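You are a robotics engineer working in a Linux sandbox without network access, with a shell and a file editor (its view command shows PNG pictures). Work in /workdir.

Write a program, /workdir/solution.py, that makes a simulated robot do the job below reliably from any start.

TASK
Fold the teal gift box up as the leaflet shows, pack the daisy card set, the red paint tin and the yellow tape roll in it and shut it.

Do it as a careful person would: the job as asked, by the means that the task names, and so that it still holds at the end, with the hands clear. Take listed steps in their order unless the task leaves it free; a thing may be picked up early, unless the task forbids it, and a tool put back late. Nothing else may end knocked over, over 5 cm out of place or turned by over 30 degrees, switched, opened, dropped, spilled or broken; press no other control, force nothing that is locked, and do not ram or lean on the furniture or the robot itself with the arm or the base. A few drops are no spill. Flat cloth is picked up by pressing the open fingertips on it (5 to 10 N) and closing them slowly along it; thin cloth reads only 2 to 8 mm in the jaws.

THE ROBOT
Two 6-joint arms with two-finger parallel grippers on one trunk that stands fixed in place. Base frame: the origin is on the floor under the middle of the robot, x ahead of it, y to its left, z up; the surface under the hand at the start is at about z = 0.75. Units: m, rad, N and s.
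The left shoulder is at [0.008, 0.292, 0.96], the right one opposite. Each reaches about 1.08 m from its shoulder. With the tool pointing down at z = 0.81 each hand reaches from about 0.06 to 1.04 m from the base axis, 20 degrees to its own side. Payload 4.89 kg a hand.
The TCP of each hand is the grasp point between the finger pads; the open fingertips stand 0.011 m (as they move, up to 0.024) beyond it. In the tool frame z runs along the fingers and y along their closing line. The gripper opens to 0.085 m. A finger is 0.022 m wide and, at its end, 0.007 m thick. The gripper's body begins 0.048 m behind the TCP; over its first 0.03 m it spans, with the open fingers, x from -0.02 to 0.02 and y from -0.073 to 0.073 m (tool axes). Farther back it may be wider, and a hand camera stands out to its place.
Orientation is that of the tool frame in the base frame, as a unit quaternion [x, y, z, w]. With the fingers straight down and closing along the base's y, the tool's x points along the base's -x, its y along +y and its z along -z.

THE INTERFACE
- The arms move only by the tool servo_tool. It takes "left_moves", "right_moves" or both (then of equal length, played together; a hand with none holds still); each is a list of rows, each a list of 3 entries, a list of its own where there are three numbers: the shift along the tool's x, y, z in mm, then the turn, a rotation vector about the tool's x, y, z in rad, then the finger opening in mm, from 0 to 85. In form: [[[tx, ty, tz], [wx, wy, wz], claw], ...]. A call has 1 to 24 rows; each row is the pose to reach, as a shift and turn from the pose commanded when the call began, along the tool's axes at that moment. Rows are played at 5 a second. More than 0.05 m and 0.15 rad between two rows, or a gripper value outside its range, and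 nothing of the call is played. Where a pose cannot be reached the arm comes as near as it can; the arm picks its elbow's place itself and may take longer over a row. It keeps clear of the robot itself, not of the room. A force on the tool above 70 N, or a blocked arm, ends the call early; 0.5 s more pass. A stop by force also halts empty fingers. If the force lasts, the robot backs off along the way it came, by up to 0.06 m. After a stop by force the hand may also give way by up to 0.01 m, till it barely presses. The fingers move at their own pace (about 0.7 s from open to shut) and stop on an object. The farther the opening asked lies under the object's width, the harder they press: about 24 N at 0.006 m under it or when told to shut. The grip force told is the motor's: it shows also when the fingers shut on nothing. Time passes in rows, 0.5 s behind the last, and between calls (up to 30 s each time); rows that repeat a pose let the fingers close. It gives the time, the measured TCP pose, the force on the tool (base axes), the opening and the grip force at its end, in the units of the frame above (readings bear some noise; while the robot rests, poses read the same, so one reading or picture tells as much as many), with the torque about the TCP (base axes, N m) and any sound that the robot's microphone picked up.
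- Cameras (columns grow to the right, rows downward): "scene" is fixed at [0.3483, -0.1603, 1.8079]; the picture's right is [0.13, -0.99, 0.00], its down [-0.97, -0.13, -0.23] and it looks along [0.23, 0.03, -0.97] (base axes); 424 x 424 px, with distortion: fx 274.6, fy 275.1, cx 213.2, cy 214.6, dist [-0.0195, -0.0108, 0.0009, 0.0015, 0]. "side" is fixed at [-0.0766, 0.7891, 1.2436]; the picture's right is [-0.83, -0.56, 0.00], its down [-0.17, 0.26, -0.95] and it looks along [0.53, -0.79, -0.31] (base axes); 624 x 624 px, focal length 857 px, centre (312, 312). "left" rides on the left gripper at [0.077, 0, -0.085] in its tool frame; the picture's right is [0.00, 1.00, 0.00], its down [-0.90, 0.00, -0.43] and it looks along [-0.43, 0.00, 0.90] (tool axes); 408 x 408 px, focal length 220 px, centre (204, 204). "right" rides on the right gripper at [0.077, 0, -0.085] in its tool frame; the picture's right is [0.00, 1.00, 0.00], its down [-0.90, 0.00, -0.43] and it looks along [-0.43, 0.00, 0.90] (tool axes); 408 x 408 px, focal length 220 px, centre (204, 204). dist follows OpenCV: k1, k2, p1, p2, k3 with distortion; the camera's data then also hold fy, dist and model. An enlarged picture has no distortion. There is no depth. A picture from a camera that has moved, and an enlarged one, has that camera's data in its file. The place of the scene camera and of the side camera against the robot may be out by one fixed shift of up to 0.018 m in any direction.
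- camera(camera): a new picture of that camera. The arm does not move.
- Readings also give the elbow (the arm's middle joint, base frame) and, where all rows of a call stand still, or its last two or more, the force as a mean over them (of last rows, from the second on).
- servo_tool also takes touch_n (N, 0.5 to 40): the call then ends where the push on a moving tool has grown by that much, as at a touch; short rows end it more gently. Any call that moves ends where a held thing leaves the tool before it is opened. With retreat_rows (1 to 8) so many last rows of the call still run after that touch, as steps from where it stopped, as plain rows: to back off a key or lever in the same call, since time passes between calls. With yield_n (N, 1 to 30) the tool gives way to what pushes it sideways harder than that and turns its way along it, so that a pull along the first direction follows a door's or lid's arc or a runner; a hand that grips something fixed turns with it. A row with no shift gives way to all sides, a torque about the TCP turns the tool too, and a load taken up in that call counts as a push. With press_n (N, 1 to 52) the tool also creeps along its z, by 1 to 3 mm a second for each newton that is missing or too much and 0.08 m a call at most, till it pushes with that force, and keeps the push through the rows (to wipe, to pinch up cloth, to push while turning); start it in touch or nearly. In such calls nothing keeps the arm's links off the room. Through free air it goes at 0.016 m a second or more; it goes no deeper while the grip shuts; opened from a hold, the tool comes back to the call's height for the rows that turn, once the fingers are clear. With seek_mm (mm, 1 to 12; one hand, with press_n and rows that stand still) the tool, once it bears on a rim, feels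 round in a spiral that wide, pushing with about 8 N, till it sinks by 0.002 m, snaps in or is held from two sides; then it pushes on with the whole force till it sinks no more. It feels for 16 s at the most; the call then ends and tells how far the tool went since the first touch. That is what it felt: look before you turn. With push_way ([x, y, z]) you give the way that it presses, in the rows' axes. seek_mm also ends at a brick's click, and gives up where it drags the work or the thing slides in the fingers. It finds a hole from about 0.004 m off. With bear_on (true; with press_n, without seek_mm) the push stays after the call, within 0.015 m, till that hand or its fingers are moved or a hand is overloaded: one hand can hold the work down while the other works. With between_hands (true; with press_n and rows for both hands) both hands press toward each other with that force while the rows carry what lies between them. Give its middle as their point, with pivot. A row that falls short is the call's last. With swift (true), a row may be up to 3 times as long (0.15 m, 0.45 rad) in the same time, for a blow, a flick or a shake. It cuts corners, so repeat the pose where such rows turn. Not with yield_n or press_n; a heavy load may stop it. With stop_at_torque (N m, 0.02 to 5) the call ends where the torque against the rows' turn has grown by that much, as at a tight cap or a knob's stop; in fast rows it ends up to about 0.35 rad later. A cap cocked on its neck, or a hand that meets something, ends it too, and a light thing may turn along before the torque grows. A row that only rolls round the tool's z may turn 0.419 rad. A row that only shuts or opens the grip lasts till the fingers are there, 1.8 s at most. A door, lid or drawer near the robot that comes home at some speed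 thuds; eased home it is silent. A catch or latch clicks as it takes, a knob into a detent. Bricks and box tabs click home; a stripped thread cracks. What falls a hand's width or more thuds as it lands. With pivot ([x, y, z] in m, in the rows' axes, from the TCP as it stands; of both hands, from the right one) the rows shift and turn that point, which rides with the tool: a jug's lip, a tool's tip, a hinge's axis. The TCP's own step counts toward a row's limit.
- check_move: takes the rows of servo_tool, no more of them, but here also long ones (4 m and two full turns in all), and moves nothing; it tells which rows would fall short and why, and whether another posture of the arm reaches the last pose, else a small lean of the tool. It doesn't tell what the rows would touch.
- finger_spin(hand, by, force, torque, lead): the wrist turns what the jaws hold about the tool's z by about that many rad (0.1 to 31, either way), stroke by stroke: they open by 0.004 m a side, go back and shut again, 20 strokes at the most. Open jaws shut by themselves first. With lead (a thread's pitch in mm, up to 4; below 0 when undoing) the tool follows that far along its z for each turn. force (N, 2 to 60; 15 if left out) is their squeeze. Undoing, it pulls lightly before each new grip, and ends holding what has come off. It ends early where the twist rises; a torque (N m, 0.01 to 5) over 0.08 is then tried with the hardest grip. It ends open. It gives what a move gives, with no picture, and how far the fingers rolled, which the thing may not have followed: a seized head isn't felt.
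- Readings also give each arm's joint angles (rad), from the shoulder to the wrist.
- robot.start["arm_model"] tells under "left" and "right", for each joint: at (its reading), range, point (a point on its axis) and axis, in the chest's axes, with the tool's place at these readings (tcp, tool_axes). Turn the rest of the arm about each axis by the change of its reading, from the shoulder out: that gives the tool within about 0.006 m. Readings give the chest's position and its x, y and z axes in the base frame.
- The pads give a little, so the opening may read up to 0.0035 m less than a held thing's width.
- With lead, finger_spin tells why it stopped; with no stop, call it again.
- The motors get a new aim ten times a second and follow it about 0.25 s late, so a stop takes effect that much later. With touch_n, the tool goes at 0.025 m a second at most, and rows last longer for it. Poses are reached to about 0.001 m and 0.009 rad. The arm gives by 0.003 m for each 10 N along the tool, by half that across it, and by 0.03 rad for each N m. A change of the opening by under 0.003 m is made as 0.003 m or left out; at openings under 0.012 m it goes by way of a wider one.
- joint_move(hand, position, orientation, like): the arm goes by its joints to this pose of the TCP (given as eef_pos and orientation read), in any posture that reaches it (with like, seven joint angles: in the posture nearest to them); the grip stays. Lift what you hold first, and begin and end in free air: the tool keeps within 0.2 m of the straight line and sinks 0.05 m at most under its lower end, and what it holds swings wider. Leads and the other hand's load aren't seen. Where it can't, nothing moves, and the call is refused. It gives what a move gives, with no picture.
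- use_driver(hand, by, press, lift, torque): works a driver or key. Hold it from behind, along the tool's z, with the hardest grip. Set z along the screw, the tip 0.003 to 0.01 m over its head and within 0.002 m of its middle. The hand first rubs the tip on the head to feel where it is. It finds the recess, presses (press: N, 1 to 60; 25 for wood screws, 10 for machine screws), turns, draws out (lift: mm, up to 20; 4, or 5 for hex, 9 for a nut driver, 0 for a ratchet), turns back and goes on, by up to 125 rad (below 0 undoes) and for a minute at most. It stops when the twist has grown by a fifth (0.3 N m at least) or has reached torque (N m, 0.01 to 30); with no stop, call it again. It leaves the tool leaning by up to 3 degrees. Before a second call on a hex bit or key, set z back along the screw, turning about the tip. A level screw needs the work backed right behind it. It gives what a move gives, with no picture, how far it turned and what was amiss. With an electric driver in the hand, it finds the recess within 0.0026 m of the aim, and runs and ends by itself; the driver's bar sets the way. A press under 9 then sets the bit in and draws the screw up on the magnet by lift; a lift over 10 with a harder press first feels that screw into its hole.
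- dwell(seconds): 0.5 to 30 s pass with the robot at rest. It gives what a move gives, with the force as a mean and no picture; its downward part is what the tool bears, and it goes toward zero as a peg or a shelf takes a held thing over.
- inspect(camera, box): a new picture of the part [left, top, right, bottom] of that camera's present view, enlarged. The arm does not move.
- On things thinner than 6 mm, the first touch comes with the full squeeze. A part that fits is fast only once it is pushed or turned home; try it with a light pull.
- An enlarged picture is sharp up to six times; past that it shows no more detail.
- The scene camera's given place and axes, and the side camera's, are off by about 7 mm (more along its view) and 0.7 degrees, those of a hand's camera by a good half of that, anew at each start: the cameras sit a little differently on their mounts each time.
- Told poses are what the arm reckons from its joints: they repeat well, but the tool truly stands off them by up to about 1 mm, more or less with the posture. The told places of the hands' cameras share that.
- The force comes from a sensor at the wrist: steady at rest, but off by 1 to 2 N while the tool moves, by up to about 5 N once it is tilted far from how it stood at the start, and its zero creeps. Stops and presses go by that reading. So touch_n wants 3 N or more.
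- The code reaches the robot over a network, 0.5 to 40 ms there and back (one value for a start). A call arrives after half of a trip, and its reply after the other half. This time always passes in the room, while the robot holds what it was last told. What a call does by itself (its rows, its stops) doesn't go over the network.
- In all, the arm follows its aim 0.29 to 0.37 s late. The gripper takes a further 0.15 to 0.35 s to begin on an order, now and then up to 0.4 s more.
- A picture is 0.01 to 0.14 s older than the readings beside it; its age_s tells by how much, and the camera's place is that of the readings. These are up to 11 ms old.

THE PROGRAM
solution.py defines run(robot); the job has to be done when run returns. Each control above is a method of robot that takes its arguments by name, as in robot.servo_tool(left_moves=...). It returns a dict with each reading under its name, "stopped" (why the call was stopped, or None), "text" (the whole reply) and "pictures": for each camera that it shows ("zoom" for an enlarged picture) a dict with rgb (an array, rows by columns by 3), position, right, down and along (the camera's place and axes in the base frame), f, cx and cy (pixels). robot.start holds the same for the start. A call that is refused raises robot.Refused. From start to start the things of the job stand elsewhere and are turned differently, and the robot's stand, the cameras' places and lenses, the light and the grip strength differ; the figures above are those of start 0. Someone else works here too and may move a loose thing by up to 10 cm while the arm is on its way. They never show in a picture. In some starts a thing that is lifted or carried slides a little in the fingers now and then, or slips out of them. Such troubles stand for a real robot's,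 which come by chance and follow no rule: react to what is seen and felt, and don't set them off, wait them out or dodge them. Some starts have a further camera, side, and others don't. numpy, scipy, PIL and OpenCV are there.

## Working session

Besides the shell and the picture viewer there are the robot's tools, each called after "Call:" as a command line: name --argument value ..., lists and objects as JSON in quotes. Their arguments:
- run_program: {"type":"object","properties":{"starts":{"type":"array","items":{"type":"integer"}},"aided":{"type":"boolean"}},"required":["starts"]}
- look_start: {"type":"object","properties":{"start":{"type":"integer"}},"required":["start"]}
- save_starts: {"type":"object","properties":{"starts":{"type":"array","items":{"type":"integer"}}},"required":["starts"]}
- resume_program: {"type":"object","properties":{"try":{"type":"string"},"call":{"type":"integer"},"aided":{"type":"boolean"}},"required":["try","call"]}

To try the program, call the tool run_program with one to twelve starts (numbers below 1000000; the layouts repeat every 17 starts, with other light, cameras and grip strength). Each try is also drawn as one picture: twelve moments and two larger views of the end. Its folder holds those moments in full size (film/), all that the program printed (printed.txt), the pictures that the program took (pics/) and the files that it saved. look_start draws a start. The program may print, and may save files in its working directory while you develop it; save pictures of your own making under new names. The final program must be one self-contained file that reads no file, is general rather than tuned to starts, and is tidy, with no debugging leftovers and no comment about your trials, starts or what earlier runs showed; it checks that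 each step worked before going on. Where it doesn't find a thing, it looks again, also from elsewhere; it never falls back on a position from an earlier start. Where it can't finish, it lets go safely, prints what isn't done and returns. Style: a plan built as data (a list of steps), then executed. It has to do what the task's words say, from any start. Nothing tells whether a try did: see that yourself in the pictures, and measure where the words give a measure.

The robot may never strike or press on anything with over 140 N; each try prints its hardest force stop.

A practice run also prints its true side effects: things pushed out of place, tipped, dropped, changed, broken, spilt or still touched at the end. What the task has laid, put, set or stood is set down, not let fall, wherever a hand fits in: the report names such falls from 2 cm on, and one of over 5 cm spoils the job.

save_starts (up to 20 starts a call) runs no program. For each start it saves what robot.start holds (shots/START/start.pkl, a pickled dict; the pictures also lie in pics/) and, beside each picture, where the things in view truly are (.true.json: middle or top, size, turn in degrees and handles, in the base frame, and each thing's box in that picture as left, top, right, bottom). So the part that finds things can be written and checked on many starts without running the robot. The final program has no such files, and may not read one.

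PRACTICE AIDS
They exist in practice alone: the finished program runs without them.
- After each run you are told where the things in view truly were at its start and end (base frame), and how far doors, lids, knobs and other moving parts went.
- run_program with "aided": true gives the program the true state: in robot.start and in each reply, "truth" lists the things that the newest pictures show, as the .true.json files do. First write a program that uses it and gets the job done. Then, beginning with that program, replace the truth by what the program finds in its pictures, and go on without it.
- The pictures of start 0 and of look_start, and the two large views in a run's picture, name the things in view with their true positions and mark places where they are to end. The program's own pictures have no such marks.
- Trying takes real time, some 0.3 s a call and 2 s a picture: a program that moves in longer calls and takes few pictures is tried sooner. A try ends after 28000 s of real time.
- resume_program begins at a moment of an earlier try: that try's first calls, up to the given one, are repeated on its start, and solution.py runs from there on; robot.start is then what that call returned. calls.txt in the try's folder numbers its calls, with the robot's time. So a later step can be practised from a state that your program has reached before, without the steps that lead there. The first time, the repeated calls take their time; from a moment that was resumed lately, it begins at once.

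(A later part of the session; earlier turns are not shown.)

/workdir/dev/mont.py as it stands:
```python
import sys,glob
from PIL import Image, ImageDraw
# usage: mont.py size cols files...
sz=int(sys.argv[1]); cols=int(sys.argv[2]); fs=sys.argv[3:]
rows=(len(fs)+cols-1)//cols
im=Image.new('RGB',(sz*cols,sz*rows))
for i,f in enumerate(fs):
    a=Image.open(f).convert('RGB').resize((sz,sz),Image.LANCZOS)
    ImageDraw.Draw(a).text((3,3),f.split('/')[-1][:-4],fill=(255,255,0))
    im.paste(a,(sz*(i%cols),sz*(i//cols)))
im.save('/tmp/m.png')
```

```bash
cd /workdir; sed -n '/^25[4-9] /p;/^26[0-9] /p;/^27[0-9] /p' runs/051_start1/log.txt | cut -c1-330; ls runs/051_start1/pics | tail -30; for s in 8 3 0 2 4; do echo == $s; sed -n '/STEP 11/,/STEP 12/p' runs/051_start$s/notes.txt | cut -c1-170; done
```

```text
255 servo_tool t=498.7 [568.7  87.5 778.1] F[ 1.2 -1.5 40.2] w0.0 g18.0 q[0.145, 0.585, 0.0, 2.051, 2.772, 1.045, -1.328] | [ 588.  -134.8  788.4] F[ 0.4 -1.4  0.8] w35.4 g0.1 q[-0.042, 0.609, 0.0, 2.009, 2.485, 0.773, -0.185]
256 servo_tool t=503.8 [568.6  87.5 778.1] F[ 1.2 -1.3 40.5] w0.0 g17.8 q[0.145, 0.585, 0.0, 2.051, 2.772, 1.045, -1.328] | [579.1 -25.  805. ] F[ 1.  -2.2  2.7] w38.4 g0.8 q[0.208, 0.614, 0.0, 1.909, 2.616, 0.927, 0.157]
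258 servo_tool t=505.6 [568.6  87.5 778.1] F[ 1.1 -1.7 40.1] w0.0 g18.2 q[0.145, 0.585, 0.0, 2.051, 2.772, 1.045, -1.328] | [578.6 -20.2 797.9] F[ 0.7 -0.3  4.9] w33.3 g1.3 q[0.302, 0.604, 0.0, 1.834, 2.527, 1.176, 0.234]
260 servo_tool t=507.5 [568.6  87.5 778.1] F[ 1.7 -1.5 39.6] w0.0 g17.5 q[0.145, 0.585, 0.0, 2.051, 2.773, 1.045, -1.328] | [578.1 -16.4 795.5] F[-3.   1.4 16.7] w26.5 g4.0 q[0.382, 0.614, 0.0, 1.756, 2.428, 1.374, 0.297]
262 servo_tool t=509.2 [568.6  87.5 778.1] F[ 0.7 -1.5 40.8] w0.0 g18.3 q[0.145, 0.585, 0.0, 2.051, 2.772, 1.045, -1.328] | [578.1 -15.6 794. ] F[-0.9  1.4  2.7] w24.1 g14.6 q[0.419, 0.627, 0.0, 1.717, 2.381, 1.47, 0.335]
263 servo_tool t=510.6 [568.6  87.5 778.1] F[ 1.5 -2.7 39.7] w0.0 g17.9 q[0.145, 0.586, 0.0, 2.051, 2.775, 1.044, -1.328] | [578.1 -15.4 791.7] F[-4.4 14.4 13.8] w20.4 g23.6 q[0.45, 0.644, 0.0, 1.677, 2.327, 1.555, 0.368]
265 servo_tool t=512.9 [568.6  87.4 778.1] F[ 1.1 -2.7 40.2] w0.0 g18.4 q[0.145, 0.585, 0.0, 2.051, 2.773, 1.045, -1.328] | [578.4 -19.6 786.7] F[-2.6  5.6  4.2] w10.5 g22.9 q[0.452, 0.651, 0.0, 1.682, 2.335, 1.573, 0.372]
267 servo_tool t=514.4 [565.1  87.4 800.8] F[-0.4  0.3  0.3] w0.0 g22.3 q[0.152, 0.525, 0.0, 2.046, 2.69, 1.058, -1.323] | [579.5 -21.1 786.2] F[-1.6  1.2  4.9] w9.2 g20.0 q[0.45, 0.651, 0.0, 1.681, 2.332, 1.576, 0.37]
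268 servo_tool t=515.4 [565.1  87.4 800.6] F[-0.5  0.3  0.1] w0.0 g22.3 q[0.15, 0.525, 0.0, 2.046, 2.69, 1.058, -1.323] | [579.5 -21.1 786.1] F[-1.5  0.9  4.4] w9.2 g20.5 q[0.45, 0.651, 0.0, 1.681, 2.332, 1.576, 0.37]
269 servo_tool t=518.5 [657.4  -6.  834.1] F[ 4.8 10.3  6. ] w0.0 g22.5 q[0.323, 0.845, 0.0, 1.148, 1.684, 1.232, -1.218] | [580.2 -24.3 785.7] F[ -0.4 -11.4   4.5] w9.2 g20.6 q[0.433, 0.644, 0.0, 1.696, 2.349, 1.545, 0.365]
270 servo_tool t=519.3 [656.1  -7.5 832.6] F[ 8.4 12.9 10.3] w0.0 g22.5 q[0.328, 0.845, 0.0, 1.152, 1.695, 1.241, -1.208] | [579.7 -24.6 785.6] F[ -3.1 -13.6   4.5] w9.2 g20.2 q[0.431, 0.641, 0.0, 1.709, 2.368, 1.539, 0.363]
271 servo_tool t=521.7 [656.2  -7.3 816.3] F[ 8.8 15.  10.6] w0.0 g23.0 q[0.328, 0.862, 0.0, 1.164, 1.723, 1.239, -1.211] | [579.1 -24.6 785.6] F[ -4.8 -13.4   4.3] w9.2 g20.0 q[0.433, 0.641, 0.0, 1.71, 2.37, 1.543, 0.365]
272 servo_tool t=523.8 [656.1  -7.8 813.5] F[10.3 13.5  4.1] w15.0 g0.1 q[0.328, 0.866, 0.0, 1.164, 1.728, 1.239, -1.211] | [578.3 -24.6 785.4] F[ -7.2 -13.5   4.8] w9.2 g19.9 q[0.436, 0.635, 0.0, 1.723, 2.393, 1.548, 0.365]
273 servo_tool t=525.8 [651.5 -13.7 882.8] F[ 4.3  1.8 -2.4] w13.6 g0.1 q[0.346, 0.787, 0.0, 1.115, 1.62, 1.262, -1.176] | [579.2 -21.3 785.8] F[-4.7 -2.1  4.5] w9.2 g20.2 q[0.45, 0.644, 0.0, 1.7, 2.365, 1.573, 0.363]
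274 servo_tool t=528.7 [651.  -13.6 883.8] F[ 4.3  0.2 -0.2] w13.6 g0.2 q[0.346, 0.784, 0.0, 1.119, 1.623, 1.262, -1.175] | [578.  -21.1 786.8] F[-2.4  1.1  2.2] w23.5 g0.9 q[0.452, 0.641, 0.0, 1.71, 2.382, 1.574, 0.363]
275 servo_tool t=531.2 [656.1 -10.5 890.4] F[17.6  3.8 13.4] w15.3 g3.2 q[0.333, 0.813, 0.0, 1.047, 1.529, 1.244, -1.197] | [575.9 -21.7 883.1] F[-17.9  -3.  -13. ] w24.1 g2.4 q[0.454, 0.497, 0.0, 1.637, 2.15, 1.58, 0.358]
276 servo_tool t=535.0 [651.2 -13.2 883.2] F[ 1.3  0.3 -0.4] w13.9 g0.1 q[0.346, 0.784, 0.0, 1.121, 1.623, 1.262, -1.175] | [ 443.9 -447.8 1027.3] F[-0.2  0.1  0.1] w9.2 g17.7 q[-0.417, -0.271, 0.0, 2.096, 1.812, 1.587, -0.421]
277 servo_tool t=536.7 [651.2 -13.1 883.2] F[ 1.1  0.  -0.1] w13.9 g0.0 q[0.346, 0.784, 0.0, 1.121, 1.623, 1.262, -1.175] | [ 439.8 -451.  1024.5] F[-0.4 -0.7 -0.1] w9.2 g17.6 q[-0.442, -0.29, 0.0, 2.119, 1.822, 1.569, -0.435]
278 servo_tool t=539.4 [571.4 145.6 999.9] F[ 0.2  0.1 -0.8] w84.7 g0.0 q[0.26, 0.227, 0.0, 1.689, 1.916, 1.571, -1.307] | [ 439.9 -450.7 1024.3] F[-0.6 -0.6 -0.2] w9.2 g18.0 q[-0.44, -0.288, 0.0, 2.119, 1.824, 1.571, -0.435]
279 servo_tool t=540.2 [571.4 145.5 999.8] F[ 0.1 -0.2 -0.8] w84.7 g0.0 q[0.26, 0.227, 0.0, 1.688, 1.916, 1.571, -1.307] | [ 439.9 -450.8 1024.3] F[-0.7 -0.4 -0.3] w9.2 g18.3 q[-0.44, -0.288, 0.0, 2.119, 1.824, 1.571, -0.435]
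252_zoom.json
252_zoom.png
262_zoom.json
262_zoom.png
270_zoom.json
270_zoom.png
273_zoom.json
273_zoom.png
286_zoom.json
286_zoom.png
297_zoom.json
297_zoom.png
300_zoom.json
300_zoom.png
302_zoom.json
302_zoom.png
304_zoom.json
304_zoom.png
307_zoom.json
307_zoom.png
310_zoom.json
310_zoom.png
325_zoom.json
325_zoom.png
329_zoom.json
329_zoom.png
332_zoom.json
332_zoom.png
337_zoom.json
337_zoom.png
== 8
[191 384s] STEP 11 roll the inner wall over till its tabs click
[194 394s]    level [ 1.7 -1.8  0.2] FW=88 IW=81 LBE=82 LFE=89 LS=84 RBE=82 RFE=89 RS=81 WT=7 err[1.7 0.6 0.5]
[196 396s]    roll 32.4 [ 0.2 -0.6  3.6] FW=89 IW=105 LBE=82 LFE=89 LS=84 RBE=82 RFE=89 RS=81 WT=10 err[1.7 0.6 0.5]
[198 398s]    roll 27.3 [-0.7  2.6  8.5] FW=90 IW=121 LBE=82 LFE=90 LS=84 RBE=82 RFE=90 RS=82 WT=15 err[1.7 0.6 0.5]
[200 400s]    roll 21.3 [-2.  12.8  9.6] FW=90 IW=122 LBE=82 LFE=90 LS=85 RBE=82 RFE=90 RS=84 WT=30 err[1.7 0.6 0.5]
[202 403s]    rolled 10.5 [0.4 2.6 0.8] FW=91 IW=123 LBE=82 LFE=90 LS=86 RBE=82 RFE=90 RS=86 WT=54 err[1.7 0.6 0.5]
[209 414s]    TEXT heard: click, click
[210 414s]    pressed 9.6 [ 2.1 -0.7 49. ] [ 71.6 -62.2  41.3] FW=90 IW=98 LBE=82 LFE=90 LS=88 RBE=82 RFE=90 RS=88 WT=83 err[3.6 1.3 0.2]
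[212 416s]    opened 12.3 [ 2.1  0.7 47.6] [ 71.6 -62.   39.9] FW=90 IW=87 LBE=82 LFE=90 LS=90 RBE=82 RFE=90 RS=90 WT=94 err[ 3.6  1.5 -0. ]
[216 422s] STEP 12 move the tray into reach
== 3
[200 394s] STEP 11 roll the inner wall over till its tabs click
[203 404s]    level [ 0.7 -0.6  0.7] FW=87 IW=82 LBE=84 LFE=89 LS=81 RBE=82 RFE=89 RS=81 WT=7 err[1.2 0.  0.4]
[205 406s]    roll 32.8 [-0.6  0.7  3.1] FW=90 IW=104 LBE=84 LFE=90 LS=81 RBE=82 RFE=90 RS=81 WT=10 err[1.2 0.  0.4]
[206 408s]    TEXT stopped in row 6 (right hand): the held thing left the tool; the commanded pose is now the measured one
[208 409s]    roll 25.7 [-3.4  2.6 13.7] FW=90 IW=119 LBE=84 LFE=90 LS=82 RBE=82 RFE=90 RS=82 WT=18 err[1.2 0.  0.4]
[210 411s]    roll 21.3 [-2.3 16.1 13. ] FW=90 IW=119 LBE=84 LFE=89 LS=84 RBE=82 RFE=89 RS=84 WT=32 err[1.2 0.  0.4]
[212 413s]    rolled 11.6 [-1.4  4.8  2.9] FW=91 IW=124 LBE=84 LFE=90 LS=86 RBE=82 RFE=90 RS=86 WT=50 err[1.2 0.  0.4]
[220 425s]    pressed 9.2 [ 5.5 -1.6 45.7] [ 72.3 -61.5  42.1] FW=90 IW=102 LBE=84 LFE=90 LS=88 RBE=82 RFE=90 RS=88 WT=78 err[ 2.6  1.  -0.2]
[221 427s]    TEXT heard: click, click
[222 427s]    opened 12.4 [ 6.3 -0.3 47.8] [ 72.2 -60.9  40.3] FW=90 IW=87 LBE=84 LFE=90 LS=90 RBE=82 RFE=90 RS=90 WT=94 err[ 2.6  1.  -0.2]
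[226 434s] STEP 12 move the tray into reach
== 0
[193 388s] STEP 11 roll the inner wall over till its tabs click
[197 398s]    level [ 0.9 -0.4  0.8] FW=84 IW=83 LBE=84 LFE=88 LS=83 RBE=84 RFE=88 RS=81 WT=8 err[ 1.1 -2.4  0.1]
[199 400s]    roll 33.5 [-1.2  0.   2.9] FW=87 IW=108 LBE=84 LFE=89 LS=83 RBE=84 RFE=89 RS=81 WT=10 err[ 1.1 -2.4  0.1]
[201 402s]    roll 25.9 [0.4 2.4 8.8] FW=90 IW=124 LBE=84 LFE=90 LS=84 RBE=84 RFE=90 RS=83 WT=15 err[ 1.1 -2.4  0.1]
[203 404s]    roll 17.6 [-1.4 15.1  7.9] FW=90 IW=125 LBE=84 LFE=90 LS=85 RBE=84 RFE=90 RS=85 WT=33 err[ 1.1 -1.6  0.1]
[205 406s]    rolled 9.7 [ 1.5  5.3 -0.1] FW=91 IW=123 LBE=84 LFE=90 LS=86 RBE=84 RFE=90 RS=86 WT=56 err[ 1.1 -1.6  0.1]
[212 417s]    TEXT heard: click, click
[213 417s]    pressed 9.7 [ 1.1  1.8 49.5] [ 74.9 -59.6  41.4] FW=90 IW=97 LBE=83 LFE=90 LS=88 RBE=84 RFE=90 RS=88 WT=84 err[1.9 0.3 0.4]
[215 419s]    opened 13.0 [ 2.   1.3 47.5] [ 75.2 -59.7  40.2] FW=90 IW=86 LBE=83 LFE=90 LS=90 RBE=84 RFE=90 RS=90 WT=95 err[1.9 0.3 0.4]
[219 425s] STEP 12 move the tray into reach
== 2
[198 385s] STEP 11 roll the inner wall over till its tabs click
[201 394s]    level [-2.  -1.3  0.7] FW=84 IW=85 LBE=82 LFE=88 LS=83 RBE=82 RFE=88 RS=80 WT=8 err[ 0.9 -1.   0.4]
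[202 396s]    TEXT stopped in row 6 (right hand): the held thing left the tool; the commanded pose is now the measured one
[204 397s]    roll 32.4 [ 0.3 -0.6  3.6] FW=88 IW=110 LBE=82 LFE=89 LS=83 RBE=82 RFE=89 RS=80 WT=10 err[ 0.9 -1.   0.4]
[205 399s]    TEXT stopped in row 6 (right hand): the held thing left the tool; the commanded pose is now the measured one
[206 401s]    TEXT stopped in row 1 (right hand): the held thing left the tool; the commanded pose is now the measured one
[207 401s]    roll 26.0 [-2.   1.8  3.8] FW=90 IW=119 LBE=82 LFE=90 LS=83 RBE=82 RFE=89 RS=83 WT=18 err[ 0.9 -1.   0.4]
[209 403s]    roll 18.8 [-0.2 14.3 10.3] FW=90 IW=124 LBE=82 LFE=90 LS=85 RBE=82 RFE=90 RS=85 WT=33 err[ 0.9 -0.8  0.4]
[211 405s]    rolled 9.6 [-0.4  3.4  3.3] FW=91 IW=123 LBE=82 LFE=90 LS=86 RBE=82 RFE=90 RS=86 WT=55 err[ 0.9 -0.6  0.2]
[219 416s]    pressed 9.2 [ 3.7 -3.1 50.2] [ 70.9 -64.4  43.3] FW=91 IW=114 LBE=82 LFE=90 LS=87 RBE=82 RFE=90 RS=87 WT=66 err[2.7 1.1 0. ]
[220 418s]    TEXT heard: click, click
[221 418s]    opened 13.2 [ 3.3  0.4 48.2] [ 71.  -63.4  40.1] FW=91 IW=87 LBE=82 LFE=90 LS=90 RBE=82 RFE=90 RS=90 WT=94 err[2.7 1.1 0. ]
[225 424s] STEP 12 move the tray into reach
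== 4
[220 428s] STEP 11 roll the inner wall over till its tabs click
[223 437s]    level [ 0.1 -0.2  2.8] FW=86 IW=83 LBE=83 LFE=89 LS=84 RBE=83 RFE=88 RS=81 WT=7 err[ 1.3 -0.5  0.2]
[224 439s]    TEXT stopped in row 6 (right hand): the held thing left the tool; the commanded pose is now the measured one
[226 440s]    roll 32.0 [0.6 0.8 4.5] FW=90 IW=108 LBE=83 LFE=90 LS=84 RBE=83 RFE=90 RS=81 WT=10 err[ 1.3 -0.5  0.2]
[228 442s]    roll 25.6 [-3.2  2.1 13.5] FW=90 IW=118 LBE=83 LFE=90 LS=84 RBE=83 RFE=90 RS=82 WT=20 err[ 1.3 -0.5  0.2]
[230 444s]    roll 19.5 [-0.3 11.4 11.6] FW=90 IW=120 LBE=83 LFE=89 LS=85 RBE=83 RFE=89 RS=84 WT=36 err[ 1.3 -0.5  0.2]
[232 446s]    rolled 9.6 [0.8 0.6 2.9] FW=91 IW=124 LBE=83 LFE=90 LS=86 RBE=83 RFE=90 RS=86 WT=54 err[ 1.3 -0.3  0.2]
[240 457s]    pressed 9.1 [ 4.  -3.4 48.3] [ 69.9 -64.5  42.6] FW=90 IW=112 LBE=83 LFE=90 LS=88 RBE=83 RFE=90 RS=88 WT=68 err[1.8 0.3 0.4]
[241 459s]    TEXT heard: click, click
[242 459s]    opened 13.1 [ 4.4 -0.8 48.7] [ 69.8 -63.6  39.7] FW=90 IW=86 LBE=83 LFE=90 LS=90 RBE=83 RFE=90 RS=90 WT=94 err[1.8 0.3 0.4]
[246 466s] STEP 12 move the tray into reach
```

```bash
cd /workdir; for p in "8 202 209" "3 212 219" "0 205 212" "2 211 218" "4 232 239"; do set -- $p; echo == $1; awk -v a=$2 -v b=$3 '($1>=a && $1<=b)' runs/051_start$1/log.txt | sed 's/ q\[[^]]*\]//g' | cut -c1-170; done; grep -n "^# drift" runs/051_start1/log.txt | tail -6; grep -A3 '^26[89] ' runs/051_start1/log.txt | cut -c1-120; python3 dev/mont.py 500 3 runs/051_start1/pics/33[27]_zoom.png runs/051_start1/film/11_555s.png
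```

```text
== 8
203 servo_tool t=404.1 [565.6  90.9 801.3] F[-0.3  0.4 -0.1] w0.0 g22.0 | [570.5 -20.4 784.9] F[-0.4 -0.4  2.9] w9.3 g17.9
204 servo_tool t=405.2 [565.5  90.8 801.2] F[-0.2  0.2 -0.2] w0.0 g22.4 | [570.5 -20.3 784.9] F[ 0.  -0.6  3.1] w9.3 g17.2
205 servo_tool t=408.3 [648.8 -12.5 834. ] F[5.8 2.3 6.6] w0.0 g22.7 | [568.9 -20.8 784.7] F[-4.2 -2.4  3. ] w9.3 g17.8
206 servo_tool t=409.1 [647.8 -11.9 833.5] F[ 9.8  2.7 11.2] w0.0 g22.7 | [568.6 -20.8 784.6] F[-6.3 -2.9  2.9] w9.3 g18.1
207 servo_tool t=410.6 [648.1 -12.2 829.2] F[ 1.3 -0.4  0.4] w0.0 g22.8 | [568.4 -20.6 784.3] F[-1.  -0.6  1.7] w9.3 g17.8
208 servo_tool t=412.2 [649.1 -12.2 815.5] F[-8.3  3.2 37. ] w0.0 g22.3 | [568.3 -20.7 784.3] F[ 1.7 -0.8  0.7] w9.3 g18.3
209 servo_tool t=413.9 [648.9 -10.9 812.8] F[ 2.1 -0.7 49. ] w0.0 g17.9 | [568.2 -20.6 784. ] F[ 2.3 -0.1  0.7] w9.6 g18.5
== 3
213 servo_tool t=414.7 [563.8  91.1 801.4] F[-0.3 -1.2  0. ] w0.0 g19.2 | [571.2 -18.2 784.9] F[-0.5  1.1  2.2] w9.2 g20.1
214 servo_tool t=415.8 [563.9  91.  801.5] F[-0.4 -0.9  0.3] w0.0 g19.1 | [571.1 -18.2 784.8] F[0.  0.7 2.6] w9.2 g19.8
215 servo_tool t=418.8 [649.8  -9.6 833.5] F[5.5 1.4 6.8] w0.0 g19.4 | [569.7 -18.7 784.4] F[-4.4 -1.5  3.7] w9.2 g20.4
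216 servo_tool t=419.7 [647.7  -9.2 833.4] F[11.2  1.2 11.5] w0.0 g19.8 | [569.3 -18.6 784.2] F[-6.5 -0.7  2.8] w9.2 g20.2
217 servo_tool t=421.5 [648.2  -9.3 827. ] F[ 1.8 -0.3 -0.2] w0.0 g19.4 | [568.5 -18.7 784.5] F[-3.   0.9  1.6] w9.2 g19.4
218 servo_tool t=423.2 [649.4  -9.4 815.3] F[-9.5  3.2 42. ] w0.0 g19.5 | [568.9 -18.8 784.4] F[ 0.6 -0.2 -0.5] w9.2 g19.8
219 servo_tool t=424.9 [649.   -8.4 813.5] F[ 5.5 -1.6 45.7] w0.0 g19.4 | [568.8 -18.6 784.3] F[ 0.4  0.8 -0.6] w9.2 g21.1
== 0
206 servo_tool t=407.7 [564.9  85.6 800.4] F[-0.5  0.  -0.9] w0.0 g19.3 | [576.9 -24.1 785.4] F[0.  0.4 2.5] w9.4 g15.5
207 servo_tool t=408.7 [565.   85.6 800.3] F[-0.4 -0.1 -1.1] w0.0 g19.3 | [576.9 -24.2 785.4] F[0.1 0.1 2.6] w9.4 g15.2
208 servo_tool t=411.8 [655.1 -13.2 833.7] F[5.3 0.7 5.3] w0.0 g19.6 | [575.9 -24.7 785.3] F[-3.  -2.2  3.2] w9.4 g15.1
209 servo_tool t=412.6 [654.8 -13.8 832.2] F[8.4 2.5 8.5] w0.0 g19.5 | [575.7 -24.7 785.2] F[-4.3 -2.1  2.7] w9.4 g15.5
210 servo_tool t=413.8 [654.6 -14.5 830.5] F[ 1.3 -0.4 -0.3] w0.0 g19.7 | [575.4 -25.  785.1] F[-1.4 -0.6 -0.1] w9.4 g15.7
211 servo_tool t=415.4 [656.  -14.3 815.3] F[-7.5  2.6 34.8] w0.0 g19.6 | [575.3 -25.  785. ] F[ 0.3 -1.2 -0.7] w9.4 g15.5
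212 servo_tool t=417.1 [655.8 -13.3 812.9] F[ 1.1  1.8 49.5] w0.0 g14.0 | [575.3 -25.  784.8] F[ 1.6 -0.7 -0.8] w9.7 g15.9
== 2
212 servo_tool t=406.5 [562.6  94.2 801.1] F[ 1.2  0.2 -0.1] w0.0 g19.0 | [567.3 -16.6 784.6] F[-0.3  0.   4.1] w9.2 g23.7
213 servo_tool t=407.5 [562.8  93.9 801.2] F[ 1.3 -0.2  0.2] w0.0 g19.3 | [567.3 -16.6 784.6] F[ 0.2 -0.5  3.5] w9.2 g24.4
214 servo_tool t=410.5 [645.6 -10.9 833.5] F[6.8 1.5 7. ] w0.0 g19.3 | [565.9 -17.5 784.2] F[-4.  -3.8  4.6] w9.2 g23.6
215 servo_tool t=411.3 [644.7 -10.7 833.2] F[ 9.9  1.9 10.2] w0.0 g19.4 | [565.4 -17.1 784. ] F[-4.8 -2.9  4.2] w9.2 g23.4
216 servo_tool t=412.7 [644.9 -10.9 828.6] F[ 0.8 -0.6 -1.5] w0.0 g20.0 | [564.5 -17.2 783.9] F[-2.1 -0.5  1.3] w9.2 g23.6
217 servo_tool t=414.3 [646.  -11.  815.5] F[-9.   3.4 35.9] w0.0 g19.0 | [564.7 -17.3 783.9] F[ 1.  -1.5  0.5] w9.2 g23.3
218 servo_tool t=415.9 [645.8 -10.3 814.8] F[ 3.7 -3.1 50.2] w0.0 g14.0 | [564.6 -17.2 783.8] F[ 0.7 -0.4  0.8] w9.2 g23.8
== 4
233 servo_tool t=447.0 [562.5  93.1 801.1] F[-0.6  0.2 -0.8] w0.0 g32.7 | [564.8 -17.4 784.3] F[-0.4 -0.3  3.7] w9.1 g23.6
234 servo_tool t=448.1 [562.6  93.1 801.2] F[-0.4 -0.1 -0.7] w0.0 g32.5 | [564.8 -17.4 784.2] F[-0.6 -0.7  3.9] w9.1 g24.1
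235 servo_tool t=451.2 [643.8 -12.3 833.9] F[6.6 1.  6.6] w0.0 g33.2 | [564.3 -17.8 783.7] F[-3.1 -2.9  3.8] w9.1 g24.2
236 servo_tool t=452.0 [642.5 -12.  833.2] F[10.2  2.3 10.8] w0.0 g32.6 | [564.1 -17.7 783.6] F[-4.5 -2.9  3.7] w9.1 g23.1
237 servo_tool t=453.9 [643.  -12.5 825.2] F[ 2.6 -0.5 -0.9] w0.0 g32.4 | [563.5 -17.7 784. ] F[-0.5 -0.7  0.4] w9.1 g23.8
238 servo_tool t=455.6 [643.8 -12.5 814.9] F[-7.2  3.1 43.4] w0.0 g33.1 | [563.3 -17.9 783.6] F[ 1.7 -0.8 -0.4] w9.1 g23.8
239 servo_tool t=457.2 [643.6 -11.7 814. ] F[ 4.  -3.4 48.3] w0.0 g31.2 | [563.2 -17.7 783.5] F[ 1.2 -0.2 -0.3] w9.1 g24.2
286:# drift right [-0.3 -0.4 -0.1] [ 0.2 -0.1 -0.1]
296:# drift left [2.7 3.  3.4] [-0.9  0.6 -0.2]
304:# drift right [3.9 2.2 3.4] [-0.5  1.1  0.2]
307:# drift left [-1.1  0.8 -0.1] [ 0.  -0.2  0.3]
310:# drift left [-1.2  1.4  0.4] [ 0.  -0.2  0.3]
314:# drift left [-0.3 -0.7 -0.5] [ 0.   0.  -0.2]
268 servo_tool t=515.4 [565.1  87.4 800.6] F[-0.5  0.3  0.1] w0.0 g22.3 q[0.15, 0.525, 0.0, 2.046, 2.69, 1.058, -1.323] 
269 servo_tool t=518.5 [657.4  -6.  834.1] F[ 4.8 10.3  6. ] w0.0 g22.5 q[0.323, 0.845, 0.0, 1.148, 1.684, 1.232, -1.218
# drift left [2.7 3.  3.4] [-0.9  0.6 -0.2]
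270 servo_tool t=519.3 [656.1  -7.5 832.6] F[ 8.4 12.9 10.3] w0.0 g22.5 q[0.328, 0.845, 0.0, 1.152, 1.695, 1.241, -1.208
271 servo_tool t=521.7 [656.2  -7.3 816.3] F[ 8.8 15.  10.6] w0.0 g23.0 q[0.328, 0.862, 0.0, 1.164, 1.723, 1.239, -1.211
```

View /tmp/m.png

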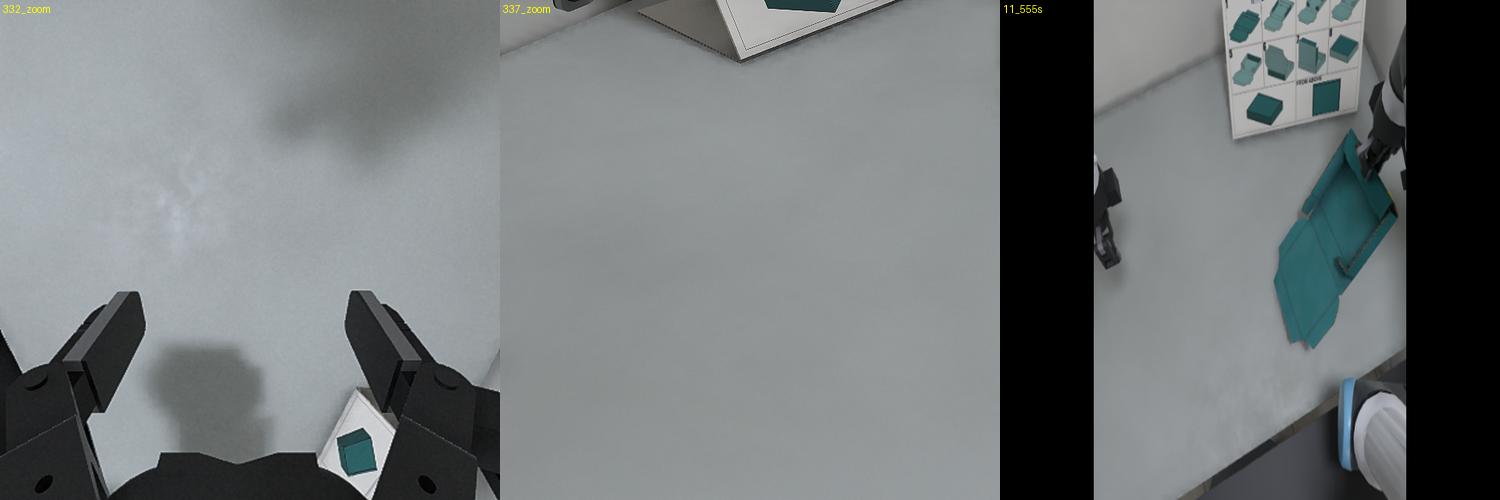

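```bash
cd /workdir; cat > dev/scan.py <<'E'
# per plan step: largest forces and drifts in a run's log
import sys,re,numpy as np
def load(run):
    steps=[(int(m[1]),int(m[2])) for m in re.finditer(r'\[(\d+) \d+s\] STEP (\d+)',open(f'runs/{run}/notes.txt').read())]
    rows=[];n=0
    for l in open(f'runs/{run}/log.txt'):
        if l.startswith('# drift'):
            v=np.array(re.search(r'\[(.*?)\]',l)[1].split(),float)
            if np.linalg.norm(v)>1.5: print(run,'step',[s for c,s in steps if c<n][-1:],'call',n,l.strip()[:50],'F',rows[-1][2],rows[-1][3])
            continue
        n=int(l.split()[0]); F=[np.array(x.split(),float) for x in re.findall(r'F\[(.*?)\]',l)]
        rows.append((n,([s for c,s in steps if c<n] or [0])[-1],*F))
    return rows
for r in sys.argv[1:]: load(r)
E
python3 dev/scan.py 051_start{8,3,0,2,4} 050_start{11,12,16}; for s in 8 3 0 2 4; do echo == $s; cat runs/051_start$s/printed.txt | tail -3 | cut -c1-200;  grep -E "amiss|TEXT" runs/051_start$s/notes.txt | grep -v "left the tool\|click" | cut -c1-200; done
```

```text
051_start8 step [0] call 20 # drift left [-2.3  0.   0.9] [ 0.  -0.2 -0.1] F [0.  0.4 0.1] [0.9 0.4 0.2]
051_start8 step [1] call 39 # drift left [ 1.3  0.5 -1.3] [0.  0.3 0.2] F [ 0.  -0.6  0.5] [0.7 0.8 0.6]
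051_start8 step [1] call 45 # drift left [1.9 0.3 0. ] [-0.   0.3 -0.3] F [ 0.2 -0.2 -0.4] [0.6 0.3 0.5]
051_start8 step [10] call 171 # drift left [-1.1 -1.1  0.1] [ 0.1  0.1 -0.1] F [ 0.1 -0.3  0.7] [ 1.2 -0.4 -1.3]
051_start8 step [11] call 205 # drift left [2.3 0.  3.3] [-0.5  1.  -0.2] F [5.8 2.3 6.6] [-4.2 -2.4  3. ]
051_start8 step [12] call 218 # drift right [-5.4 -1.3 -0.8] [ 0.3 -1.   0.2] F [ 0.4 -0.9  0.1] [1.  0.2 0.2]
051_start8 step [15] call 255 # drift left [ 0.6  1.2 -0.7] [-0.1 -0.1 -0.2] F [-0.5  0.4  0.3] [-2.1 -0.5 39.1]
051_start8 step [19] call 287 # drift right [-1.   0.9 -1.4] [ 0.1 -0.2  0. ] F [ 0.2 -0.3 -0.1] [0.9 0.1 0.5]
051_start8 step [19] call 296 # drift left [-0.9 -1.7  0.4] [-0.   0.3  0.2] F [ 0.4 -0.3 -0.1] [ 0.8  0.  -0.1]
051_start8 step [20] call 321 # drift left [-1.7  0.3 -0.1] [ 0.2 -0.3 -0. ] F [ 0.2 -0.1  0.1] [ 1.2  0.6 -0.1]
051_start8 step [21] call 329 # drift right [-1.5  0.1  0.5] [-0.1  0.2 -0.2] F [ 0.8  0.  -0.1] [0.6 0.  0.1]
051_start8 step [21] call 407 # drift right [-0.6 -1.3 -1.5] [0.2 0.  0. ] F [ 0.1 -0.4  0.1] [0.8 0.4 0.1]
051_start8 step [22] call 436 # drift right [ 0.9 -0.1  1.6] [-0.2  0.2  0. ] F [-0.2 -0.4 -0.1] [0.7 0.9 0.6]
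051_start3 step [1] call 42 # drift left [ 2.  -0.2 -0.8] [ 0.2 -0.1  0.1] F [ 0.6 -0.6  0.3] [-0.1  1.   0.6]
051_start3 step [1] call 48 # drift left [ 0.8  1.5 -2.1] [-0.6  0.2  0.2] F [ 0.  -0.4 -0.2] [-1.2  0.7  0.6]
051_start3 step [1] call 52 # drift left [ 0.4  1.6 -0. ] [ 0.3  0.1 -0.1] F [0.3 0.  0.1] [-0.3  0.5  0.4]
051_start3 step [1] call 53 # drift right [1.7 0.4 1.7] [ 0.   0.  -0.2] F [ 0.1  0.  -0.1] [-0.4  0.4  0.3]
051_start3 step [11] call 215 # drift left [ 2.9 -0.   2.8] [-0.   0.9  0.1] F [5.5 1.4 6.8] [-4.4 -1.5  3.7]
051_start3 step [12] call 228 # drift right [-6.1  0.1 -1.2] [-0.1 -1.4 -0.2] F [ 0.7 -0.9  0. ] [-0.9  0.6 -0.4]
051_start3 step [13] call 254 # drift left [-1.6  0.1 -1.4] [ 0.2 -0.1 -0. ] F [-0.1 -0.2 -0.2] [-3.   3.8 38.9]
051_start3 step [20] call 315 # drift left [1.7 0.4 0.7] [-0.1  0.1 -0.2] F [ 0.6 -1.   0.6] [-0.5  0.6  0.3]
051_start3 step [21] call 352 # drift left [ 0.1 -0.7  1.6] [ 0.  -0.1 -0.2] F [ 0.6 -0.8  0. ] [-0.5  0.6 -0.5]
051_start3 step [22] call 371 # drift left [ 1.3  1.  -0.1] [-0.   0.5  0.4] F [-0.2 -0.5  0. ] [-0.4  1.5 -0.7]
051_start3 step [22] call 396 # drift right [1.1 0.7 1.9] [-0.1 -0.1  0. ] F [-0.9 -1.  -0.6] [ 0.   1.5 -0.9]
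051_start0 step [0] call 19 # drift left [ 3.4 -1.2 -2.3] [0.2 0.1 0.4] F [-0.1  0.3 -0.3] [-0.1  0.2 -0.2]
051_start0 step [1] call 47 # drift left [-1.6 -0.3 -0.5] [ 0.1  0.4 -0.2] F [0.  0.2 0.2] [0.4 0.2 0.5]
051_start0 step [4] call 104 # drift left [ 2.5  0.2 -1.4] [ 0.1 -0.1  0.2] F [0.1 0.3 0.1] [ 4.7  2.7 39.6]
051_start0 step [6] call 129 # drift left [-0.9 -0.5  1.1] [-0.1 -0.4 -0.1] F [ 0.   0.3 -0.8] [-0.9  0.3 41.5]
051_start0 step [8] call 153 # drift right [ 0.9 -0.5 -1.4] [ 0.2 -0.3  0. ] F [ 2.5  0.4 41.4] [0.3 0.2 0.4]
051_start0 step [11] call 194 # drift right [-0.5 -0.3  1.4] [-0.6  0.3  0.4] F [ 0.7 -1.8 41.4] [-1.1  0.7 -0.9]
051_start0 step [11] call 208 # drift left [2.2 1.2 3. ] [0.  0.9 0.1] F [5.3 0.7 5.3] [-3.  -2.2  3.2]
051_start0 step [12] call 221 # drift right [-4.7 -1.1  0.4] [ 0.2 -1.3 -0.2] F [-0.2  0.2 -0.2] [-0.3 -0.1 -0.9]
051_start0 step [12] call 225 # drift right [-1.5  0.2  0.5] [ 0.2  0.2 -0.3] F [ 0.   0.1 -0.2] [ 0.3 -0.1  0.1]
051_start0 step [19] call 290 # drift right [-0.5  1.1  0.9] [-0.1  0.3  0. ] F [-0.1  0.5  0. ] [-0.1  0.4 -0.9]
051_start0 step [20] call 308 # drift left [-1.2 -0.7  1.9] [0.2 0.2 0.3] F [-0.1  0.2  0.3] [ 0.3  0.2 -1.1]
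051_start0 step [20] call 317 # drift left [-1.4  0.6  0.5] [-0.1  0.  -0.1] F [-0.1  0.4 -0.7] [-0.1 -0.5 -0.8]
051_start0 step [21] call 328 # drift right [-1.5  1.   0.7] [-0.1  0.1  0.1] F [0.  0.1 0.1] [-0.1 -0.2  0.2]
051_start0 step [21] call 342 # drift right [ 2.  -1.5 -0.4] [ 0.  -0.1  0.2] F [ 0.   0.5 -0.2] [ 0.5  0.1 -0.3]
051_start2 step [0] call 19 # drift left [-0.6 -0.6 -2.1] [0.2 0.1 0.2] F [-0.4  0.5  0.1] [ 0.1 -1.3 -0.2]
051_start2 step [0] call 27 # drift left [ 2.1 -0.2  0.4] [-0.1 -0.2 -0.5] F [-0.3 -0.2 -0.8] [ 0.  -1.  -0.3]
051_start2 step [1] call 39 # drift right [-1.5  1.   0.5] [0.3 0.1 0.2] F [-0.2  0.   0. ] [ 0.5 -1.  -0.2]
051_start2 step [1] call 46 # drift right [-0.2  1.6  1.3] [-0.2  0.2 -0.2] F [ 0.2  0.  -0.3] [ 0.7 -0.2  0.6]
051_start2 step [5] call 122 # drift left [ 1.   0.9 -1.1] [-0.2  0.   0.4] F [-0.1  0.1  0.1] [ 4.2  1.1 40.7]
051_start2 step [11] call 214 # drift left [2.7 0.2 2.8] [ 0.1  1.1 -0. ] F [6.8 1.5 7. ] [-4.  -3.8  4.6]
051_start2 step [12] call 227 # drift right [-4.2  1.2 -0.1] [-0.4 -0.9 -0.2] F [-0.2 -0.5  0.1] [-0.1 -0.8  0.2]
051_start2 step [13] call 253 # drift left [-1.7  0.   0.5] [ 0.  -0.2 -0. ] F [-0.9 -0.3  0.1] [-3.2  0.4 39.3]
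051_start2 step [19] call 296 # drift right [-0.8 -1.1 -2.5] [0.3 0.1 0. ] F [-1.4 -0.3 -0.4] [ 0.4 -1.1  0.5]
051_start2 step [20] call 315 # drift left [ 1.2  1.5 -0.5] [-0.2 -0.2 -0.2] F [-0.2 -0.5 -0.3] [-0.1 -1.   0.6]
051_start2 step [20] call 334 # drift left [ 1.  -0.1  1.7] [-0.3  0.1  0. ] F [-0.3  0.3 -1. ] [ 0.3 -0.3  0.6]
051_start2 step [21] call 358 # drift right [ 1.4 -0.1  0.6] [0.  0.1 0.3] F [-0.4  0.2 -0.3] [-0.2 -0.7  1.4]
051_start2 step [22] call 387 # drift right [1.4 0.  1.1] [-0.1  0.3  0. ] F [ 0.3 -0.5 -0.2] [ 0.6 -1.2  0.9]
051_start4 step [0] call 20 # drift left [ 1.5  0.2 -0. ] [0.  0.  0.3] F [-0.2  0.  -0.1] [ 0.4  0.  -0.2]
051_start4 step [0] call 28 # drift left [1.6 1.1 0.2] [ 0.   0.2 -0.3] F [-0.4 -0.2 -1.3] [ 0.5  0.5 -0.1]
051_start4 step [0] call 34 # drift left [-2.  -0.6  0.8] [-0.  -0.3 -0.2] F [-0.4  0.4 -0.1] [ 0.4  0.7 -0.4]
051_start4 step [0] call 47 # drift left [-1.4  0.1  0.7] [-0.   0.2  0.3] F [ 0.3  0.  -0.1] [-0.4  0.2 -0.5]
051_start4 step [0] call 53 # drift left [ 2.3  0.4 -0.6] [ 0.1 -0.2 -0.2] F [-0.2 -0.9  0. ] [ 0.2  0.  -0.3]
051_start4 step [1] call 60 # drift left [-0.1 -1.   1.2] [0.1 0.  0. ] F [-0.2  0.1  0.4] [-0.4  0.4  0.3]
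051_start4 step [1] call 66 # drift left [-0.7  1.3 -1.3] [-0.5 -0.   0.2] F [-0.9 -0.2 -0.5] [0.4 0.5 0. ]
051_start4 step [1] call 70 # drift left [1.  1.1 0.2] [ 0.3 -0.1 -0.2] F [0.5 0.1 0.2] [ 0.4  0.3 -0.2]
051_start4 step [1] call 70 # drift right [-2.5  1.2  2.1] [0.5 0.1 0.2] F [0.5 0.1 0.2] [ 0.4  0.3 -0.2]
051_start4 step [5] call 142 # drift left [ 1.6 -0.7  1.2] [-0.4 -0.2  0.4] F [ 0.  -0.1  0.2] [ 5.6  3.2 40.5]
051_start4 step [8] call 180 # drift right [ 1.2  0.  -1. ] [-0.1 -0.2  0.3] F [ 1.4 -1.2 40. ] [ 0.9 -0.2 -0.6]
051_start4 step [11] call 235 # drift left [2.5 0.3 3.2] [-0.3  1.  -0.2] F [6.6 1.  6.6] [-3.1 -2.9  3.8]
051_start4 step [12] call 248 # drift right [-6.1  0.7  0.4] [-0.1 -1.2 -0.2] F [-0.7 -0.1 -0.5] [ 0.1 -0.3 -1. ]
051_start4 step [20] call 334 # drift left [ 0.7 -0.   1.9] [ 0.1 -0.3 -0.3] F [-0.4  0.2 -0.4] [ 0.   0.2 -0.3]
051_start4 step [20] call 343 # drift left [ 1.6  0.1 -0.7] [0.  0.5 0.1] F [ 0.6  0.9 -0.6] [-0.5  0.1 -0.5]
051_start4 step [21] call 353 # drift left [1.1 0.1 1.5] [-0.1  0.2 -0.1] F [ 0.  -0.3  0. ] [ 0.2 -0.1 -0.1]
051_start4 step [21] call 363 # drift left [ 0.9 -0.5 -2. ] [-0.1 -0.1  0.2] F [ 0.7  0.3 -0.2] [ 0.5 -0.2 -0.2]
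051_start4 step [22] call 397 # drift right [-0.2  1.2  1.1] [ 0.   0.  -0.1] F [ 0.3  0.3 -0.4] [ 0.8  0.4 -0.8]
050_start11 step [0] call 32 # drift left [ 2.2 -0.1 -1.8] [0.2 0.2 0.2] F [-0.5  0.4 -0.4] [-0.1 -0.1  0.6]
050_start11 step [0] call 45 # drift left [ 1.4 -0.3 -0.9] [-0.2 -0.  -0. ] F [-0.4  0.3 -0.2] [-0.5 -0.4 -0.2]
050_start11 step [1] call 51 # drift left [-1.   1.   1.6] [0.1 0.3 0.1] F [-0.2 -0.2  0.1] [-1.1 -0.5  0.6]
050_start11 step [1] call 53 # drift right [-1.7 -0.2 -0.4] [-0.1  0.2 -0.1] F [-0.2  0.  -0.5] [ 0.  -0.8  0.7]
050_start11 step [1] call 64 # drift left [ 1.9  0.3 -0.1] [-0.  -0.1  0.1] F [-0.2 -0.2 -0.2] [-0.2 -0.4  0.1]
050_start11 step [4] call 109 # drift left [-1.   0.   1.7] [-0.2  0.2 -0.2] F [-0.2  0.1 -0.9] [ 3.8  3.3 39.5]
050_start11 step [4] call 113 # drift left [ 1.5  0.3 -1.4] [ 0.1 -0.4  0.3] F [ 0.2  0.3 -0.3] [ 3.7  3.2 39.3]
050_start11 step [4] call 121 # drift left [ 1.2 -0.4 -1.1] [-0.   0.2 -0.2] F [-0.1 -0.1 -0.5] [ 5.4  0.2 39.7]
050_start11 step [10] call 185 # drift left [-1.1 -1.   1.2] [-0.  -0.2 -0.2] F [-0.3  0.1  0.2] [ 0.8 -0.9  0. ]
050_start11 step [11] call 214 # drift left [1.8 0.2 3.6] [-0.2  1.2  0.1] F [6.6 1.2 6.9] [-5.1 -1.2  5.3]
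050_start11 step [12] call 227 # drift right [-5.5 -1.   1.5] [ 0.2 -1.4  0.2] F [ 0.1 -0.3 -0.2] [-0.5  0.1 -0.1]
050_start11 step [15] call 261 # drift left [-1.4 -0.7  0.2] [-0.   0.  -0.2] F [0.  0.9 0.4] [-1.4  0.1 39.5]
050_start11 step [18] call 297 # drift left [ 1.4 -0.5  0.6] [0.1 0.2 0.3] F [ 0.   0.4 -0.6] [-0.5  0.1  0.1]
050_start11 step [19] call 307 # drift left [-1.3  0.3  0.8] [0.1 0.1 0.1] F [0.1 0.  0.3] [-0.4 -1.   0.3]
050_start11 step [20] call 324 # drift left [1.6 0.4 1.3] [ 0.  -0.1 -0.2] F [-0.7  0.1 -0.3] [-0.1 -0.7  0.2]
050_start11 step [20] call 340 # drift left [-1.2 -0.9  0.1] [ 0.3  0.  -0. ] F [-0.2 -0.5 -0.5] [-0.2 -0.8  0.1]
050_start11 step [21] call 343 # drift left [-1.1 -1.3  0. ] [ 0.3  0.  -0. ] F [-0.3 -0.5 -0.5] [-0.1 -0.7  0.1]
050_start11 step [21] call 348 # drift right [-1.7  0.7  0.8] [-0.1 -0.1  0.4] F [0.  0.3 0.5] [-0.1 -0.4  0.3]
050_start11 step [21] call 370 # drift left [-0.3  1.1  1.8] [-0.4 -0.6  0.2] F [ 0.6 -0.4 -0.4] [-0.8 -0.2 -0.5]
050_start11 step [21] call 374 # drift left [-1.3  0.9  0.5] [ 0.2  0.2 -0.2] F [ 0.  -0.4 -0.2] [-0.2 -0.2  0. ]
050_start12 step [0] call 19 # drift left [-1.9  0.4  0.1] [ 0.1  0.  -0.2] F [1.2 0.5 0.1] [ 0.2 -0.6 -0.3]
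050_start12 step [0] call 32 # drift right [ 0.1 -1.3  1. ] [ 0.2 -0.1 -0.3] F [ 0.4  0.1 -0.4] [ 0.4 -0.2 -0.4]
050_start12 step [1] call 44 # drift right [-1.8 -0.2 -0.8] [-0.1 -0.2 -0.2] F [0.8 1.2 0.4] [ 0.5  0.1 -0.3]
050_start12 step [1] call 49 # drift left [-1.3 -0.9 -0.4] [-0.3  0.2 -0.4] F [ 0.3  0.4 -0.3] [ 0.2 -0.3  0.1]
050_start12 step [1] call 50 # drift right [-0.5  1.   1.1] [0.1 0.2 0.1] F [ 0.5  0.1 -0.4] [ 0.2 -0.1 -0.1]
050_start12 step [4] call 100 # drift left [-2.2  0.  -0.7] [ 0.  -0.2 -0. ] F [0.8 0.6 0. ] [ 2.6  2.6 39.8]
050_start12 step [8] call 147 # drift right [ 1.5  0.5 -0.5] [ 0.1 -0.1  0.2] F [ 3.5 -3.4 41.9] [-0.6 -0.5 -0.5]
050_start12 step [9] call 158 # drift right [-0.8 -1.3 -1.3] [-0.2  0.1 -0.2] F [ 4.1 -4.  39.1] [-0.6 -0.8  0. ]
050_start12 step [11] call 204 # drift left [2.7 0.1 2. ] [0.1 0.8 0. ] F [6.4 1.9 7.1] [-4.8 -1.6  3.7]
050_start12 step [12] call 217 # drift right [-7.6  1.9  2.1] [-0.4 -1.4 -0. ] F [ 1.6 -1.1 -0.3] [-0.4 -0.7  0.5]
050_start12 step [18] call 277 # drift right [ 1.9 -0.1 -0.9] [ 0.2 -0.3  0.3] F [ 1.1 -0.7  0.4] [-0.4 -0.1  0.4]
050_start12 step [19] call 296 # drift left [ 1.5  0.6 -1.5] [-0.1  0.  -0.3] F [ 0.6 -0.3  0.5] [ 0.3 -0.4  0. ]
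050_start12 step [20] call 314 # drift left [-1.4 -1.2  0.9] [ 0.1 -0.3 -0.2] F [ 1.1 -0.8 -0.3] [ 0.  -0.6  0.9]
050_start12 step [20] call 323 # drift right [ 0.  -1.1 -2.4] [-0.2 -0.  -0.4] F [ 1.2 -0.5  0.4] [-0.3 -0.9 -0.1]
050_start12 step [20] call 330 # drift right [ 2.  -0.3  0.4] [-0.2  0.1  0.3] F [ 0.6 -0.4  1.2] [-0.4 -0.4  0.3]
050_start12 step [20] call 332 # drift left [ 1.6  0.3 -1.4] [0.2 0.3 0.2] F [1.  0.1 0. ] [-0.4 -0.5  0.1]
050_start12 step [21] call 340 # drift right [0.9 0.5 1.9] [ 0.4  0.  -0.2] F [0.3 0.8 0.2] [-1.   0.3  1.2]
050_start12 step [22] call 368 # drift left [-2.1 -0.1  0.3] [ 0.2 -0.1  0.5] F [ 0.7 -0.9  0.4] [-1.2 -0.1  0. ]
050_start16 step [0] call 20 # drift left [1.3 0.3 2.7] [-0.1  0.1  0.3] F [ 0.4  0.4 -0.3] [-0.2 -0.1 -0.2]
050_start16 step [0] call 40 # drift left [ 1.7 -0.3 -1.1] [-0.2 -0.3 -0.1] F [ 0.7 -0.5 -0.8] [-0.5 -0.1 -0.2]
050_start16 step [0] call 46 # drift left [ 0.5 -1.5 -1.2] [0.3 0.2 0.2] F [ 0.3  0.7 -0.7] [-0.4 -0.4 -0.4]
050_start16 step [0] call 52 # drift left [ 0.9  0.6 -1.1] [-0.4 -0.1  0.2] F [0.8 0.  0.1] [-0.3 -0.3 -0.2]
050_start16 step [1] call 64 # drift right [-1.4 -0.1 -1.7] [ 0.1 -0.2  0. ] F [ 0.5  0.1 -0.4] [ 0.1  0.3 -0.2]
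050_start16 step [1] call 66 # drift left [-1.3  0.4 -2.3] [ 0.2  0.4 -0.2] F [0.3 0.4 0.1] [-0.6 -0.2 -0.1]
050_start16 step [4] call 132 # drift left [-1.6  0.7 -0.6] [-0.   0.2 -0.4] F [0.2 0.4 0. ] [ 4.4  3.4 39.6]
050_start16 step [5] call 143 # drift left [0.9 1.4 0.9] [0.  0.  0.4] F [ 0.   0.3 -0.4] [ 5.2  2.3 39.7]
050_start16 step [11] call 232 # drift left [2.3 0.  1.8] [0.3 0.8 0. ] F [5.2 1.9 6. ] [-5.5 -1.2  1.9]
050_start16 step [12] call 245 # drift right [-4.8  1.7  0.1] [-0.4 -0.9  0.5] F [ 0.9  0.2 -0.4] [-0.5 -0.4 -0.3]
050_start16 step [12] call 261 # drift left [-1.2  0.1 -1. ] [ 0.2 -0.1 -0.2] F [ 0.7  0.4 -0.2] [-1.9  1.4 40.3]
050_start16 step [18] call 306 # drift right [ 2.8 -0.8 -1.1] [0.1 0.2 0.5] F [ 0.6  0.5 -0.3] [-0.3 -0.2 -0.4]
050_start16 step [18] call 315 # drift left [-0.  -1.4 -0.6] [-0.  -0.1  0.4] F [ 0.5  0.4 -0.9] [-0.4 -0.1 -0.6]
050_start16 step [18] call 317 # drift left [-1.5 -0.4  0.8] [-0.  -0.1 -0.2] F [ 0.1  1.  -1.5] [-0.2  0.  -0.6]
050_start16 step [19] call 327 # drift left [ 1.6 -0.1  1.7] [ 0.1 -0.2 -0.5] F [ 0.6  0.6 -0.4] [-0.1 -0.5 -0.4]
050_start16 step [19] call 336 # drift left [ 2.  -0.1 -0.6] [-0.1  0.1  0.1] F [ 0.3  1.2 -1. ] [-0.4 -0.1 -0.1]
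050_start16 step [20] call 361 # drift left [ 0.1  0.6 -1.4] [ 0.2  0.  -0.2] F [ 0.6  1.  -0.4] [-0.5  0.  -0.7]
050_start16 step [21] call 389 # drift right [-2.3 -0.5 -2.8] [ 0.3 -0.2 -0.2] F [-0.2  0.1 -0.9] [-0.3 -0.1  0. ]
== 8
[367 757s]    amiss the yellow tape roll could not be picked up 
== 3
[327 671s]    amiss its check failed 
== 0
== 2
== 4
```

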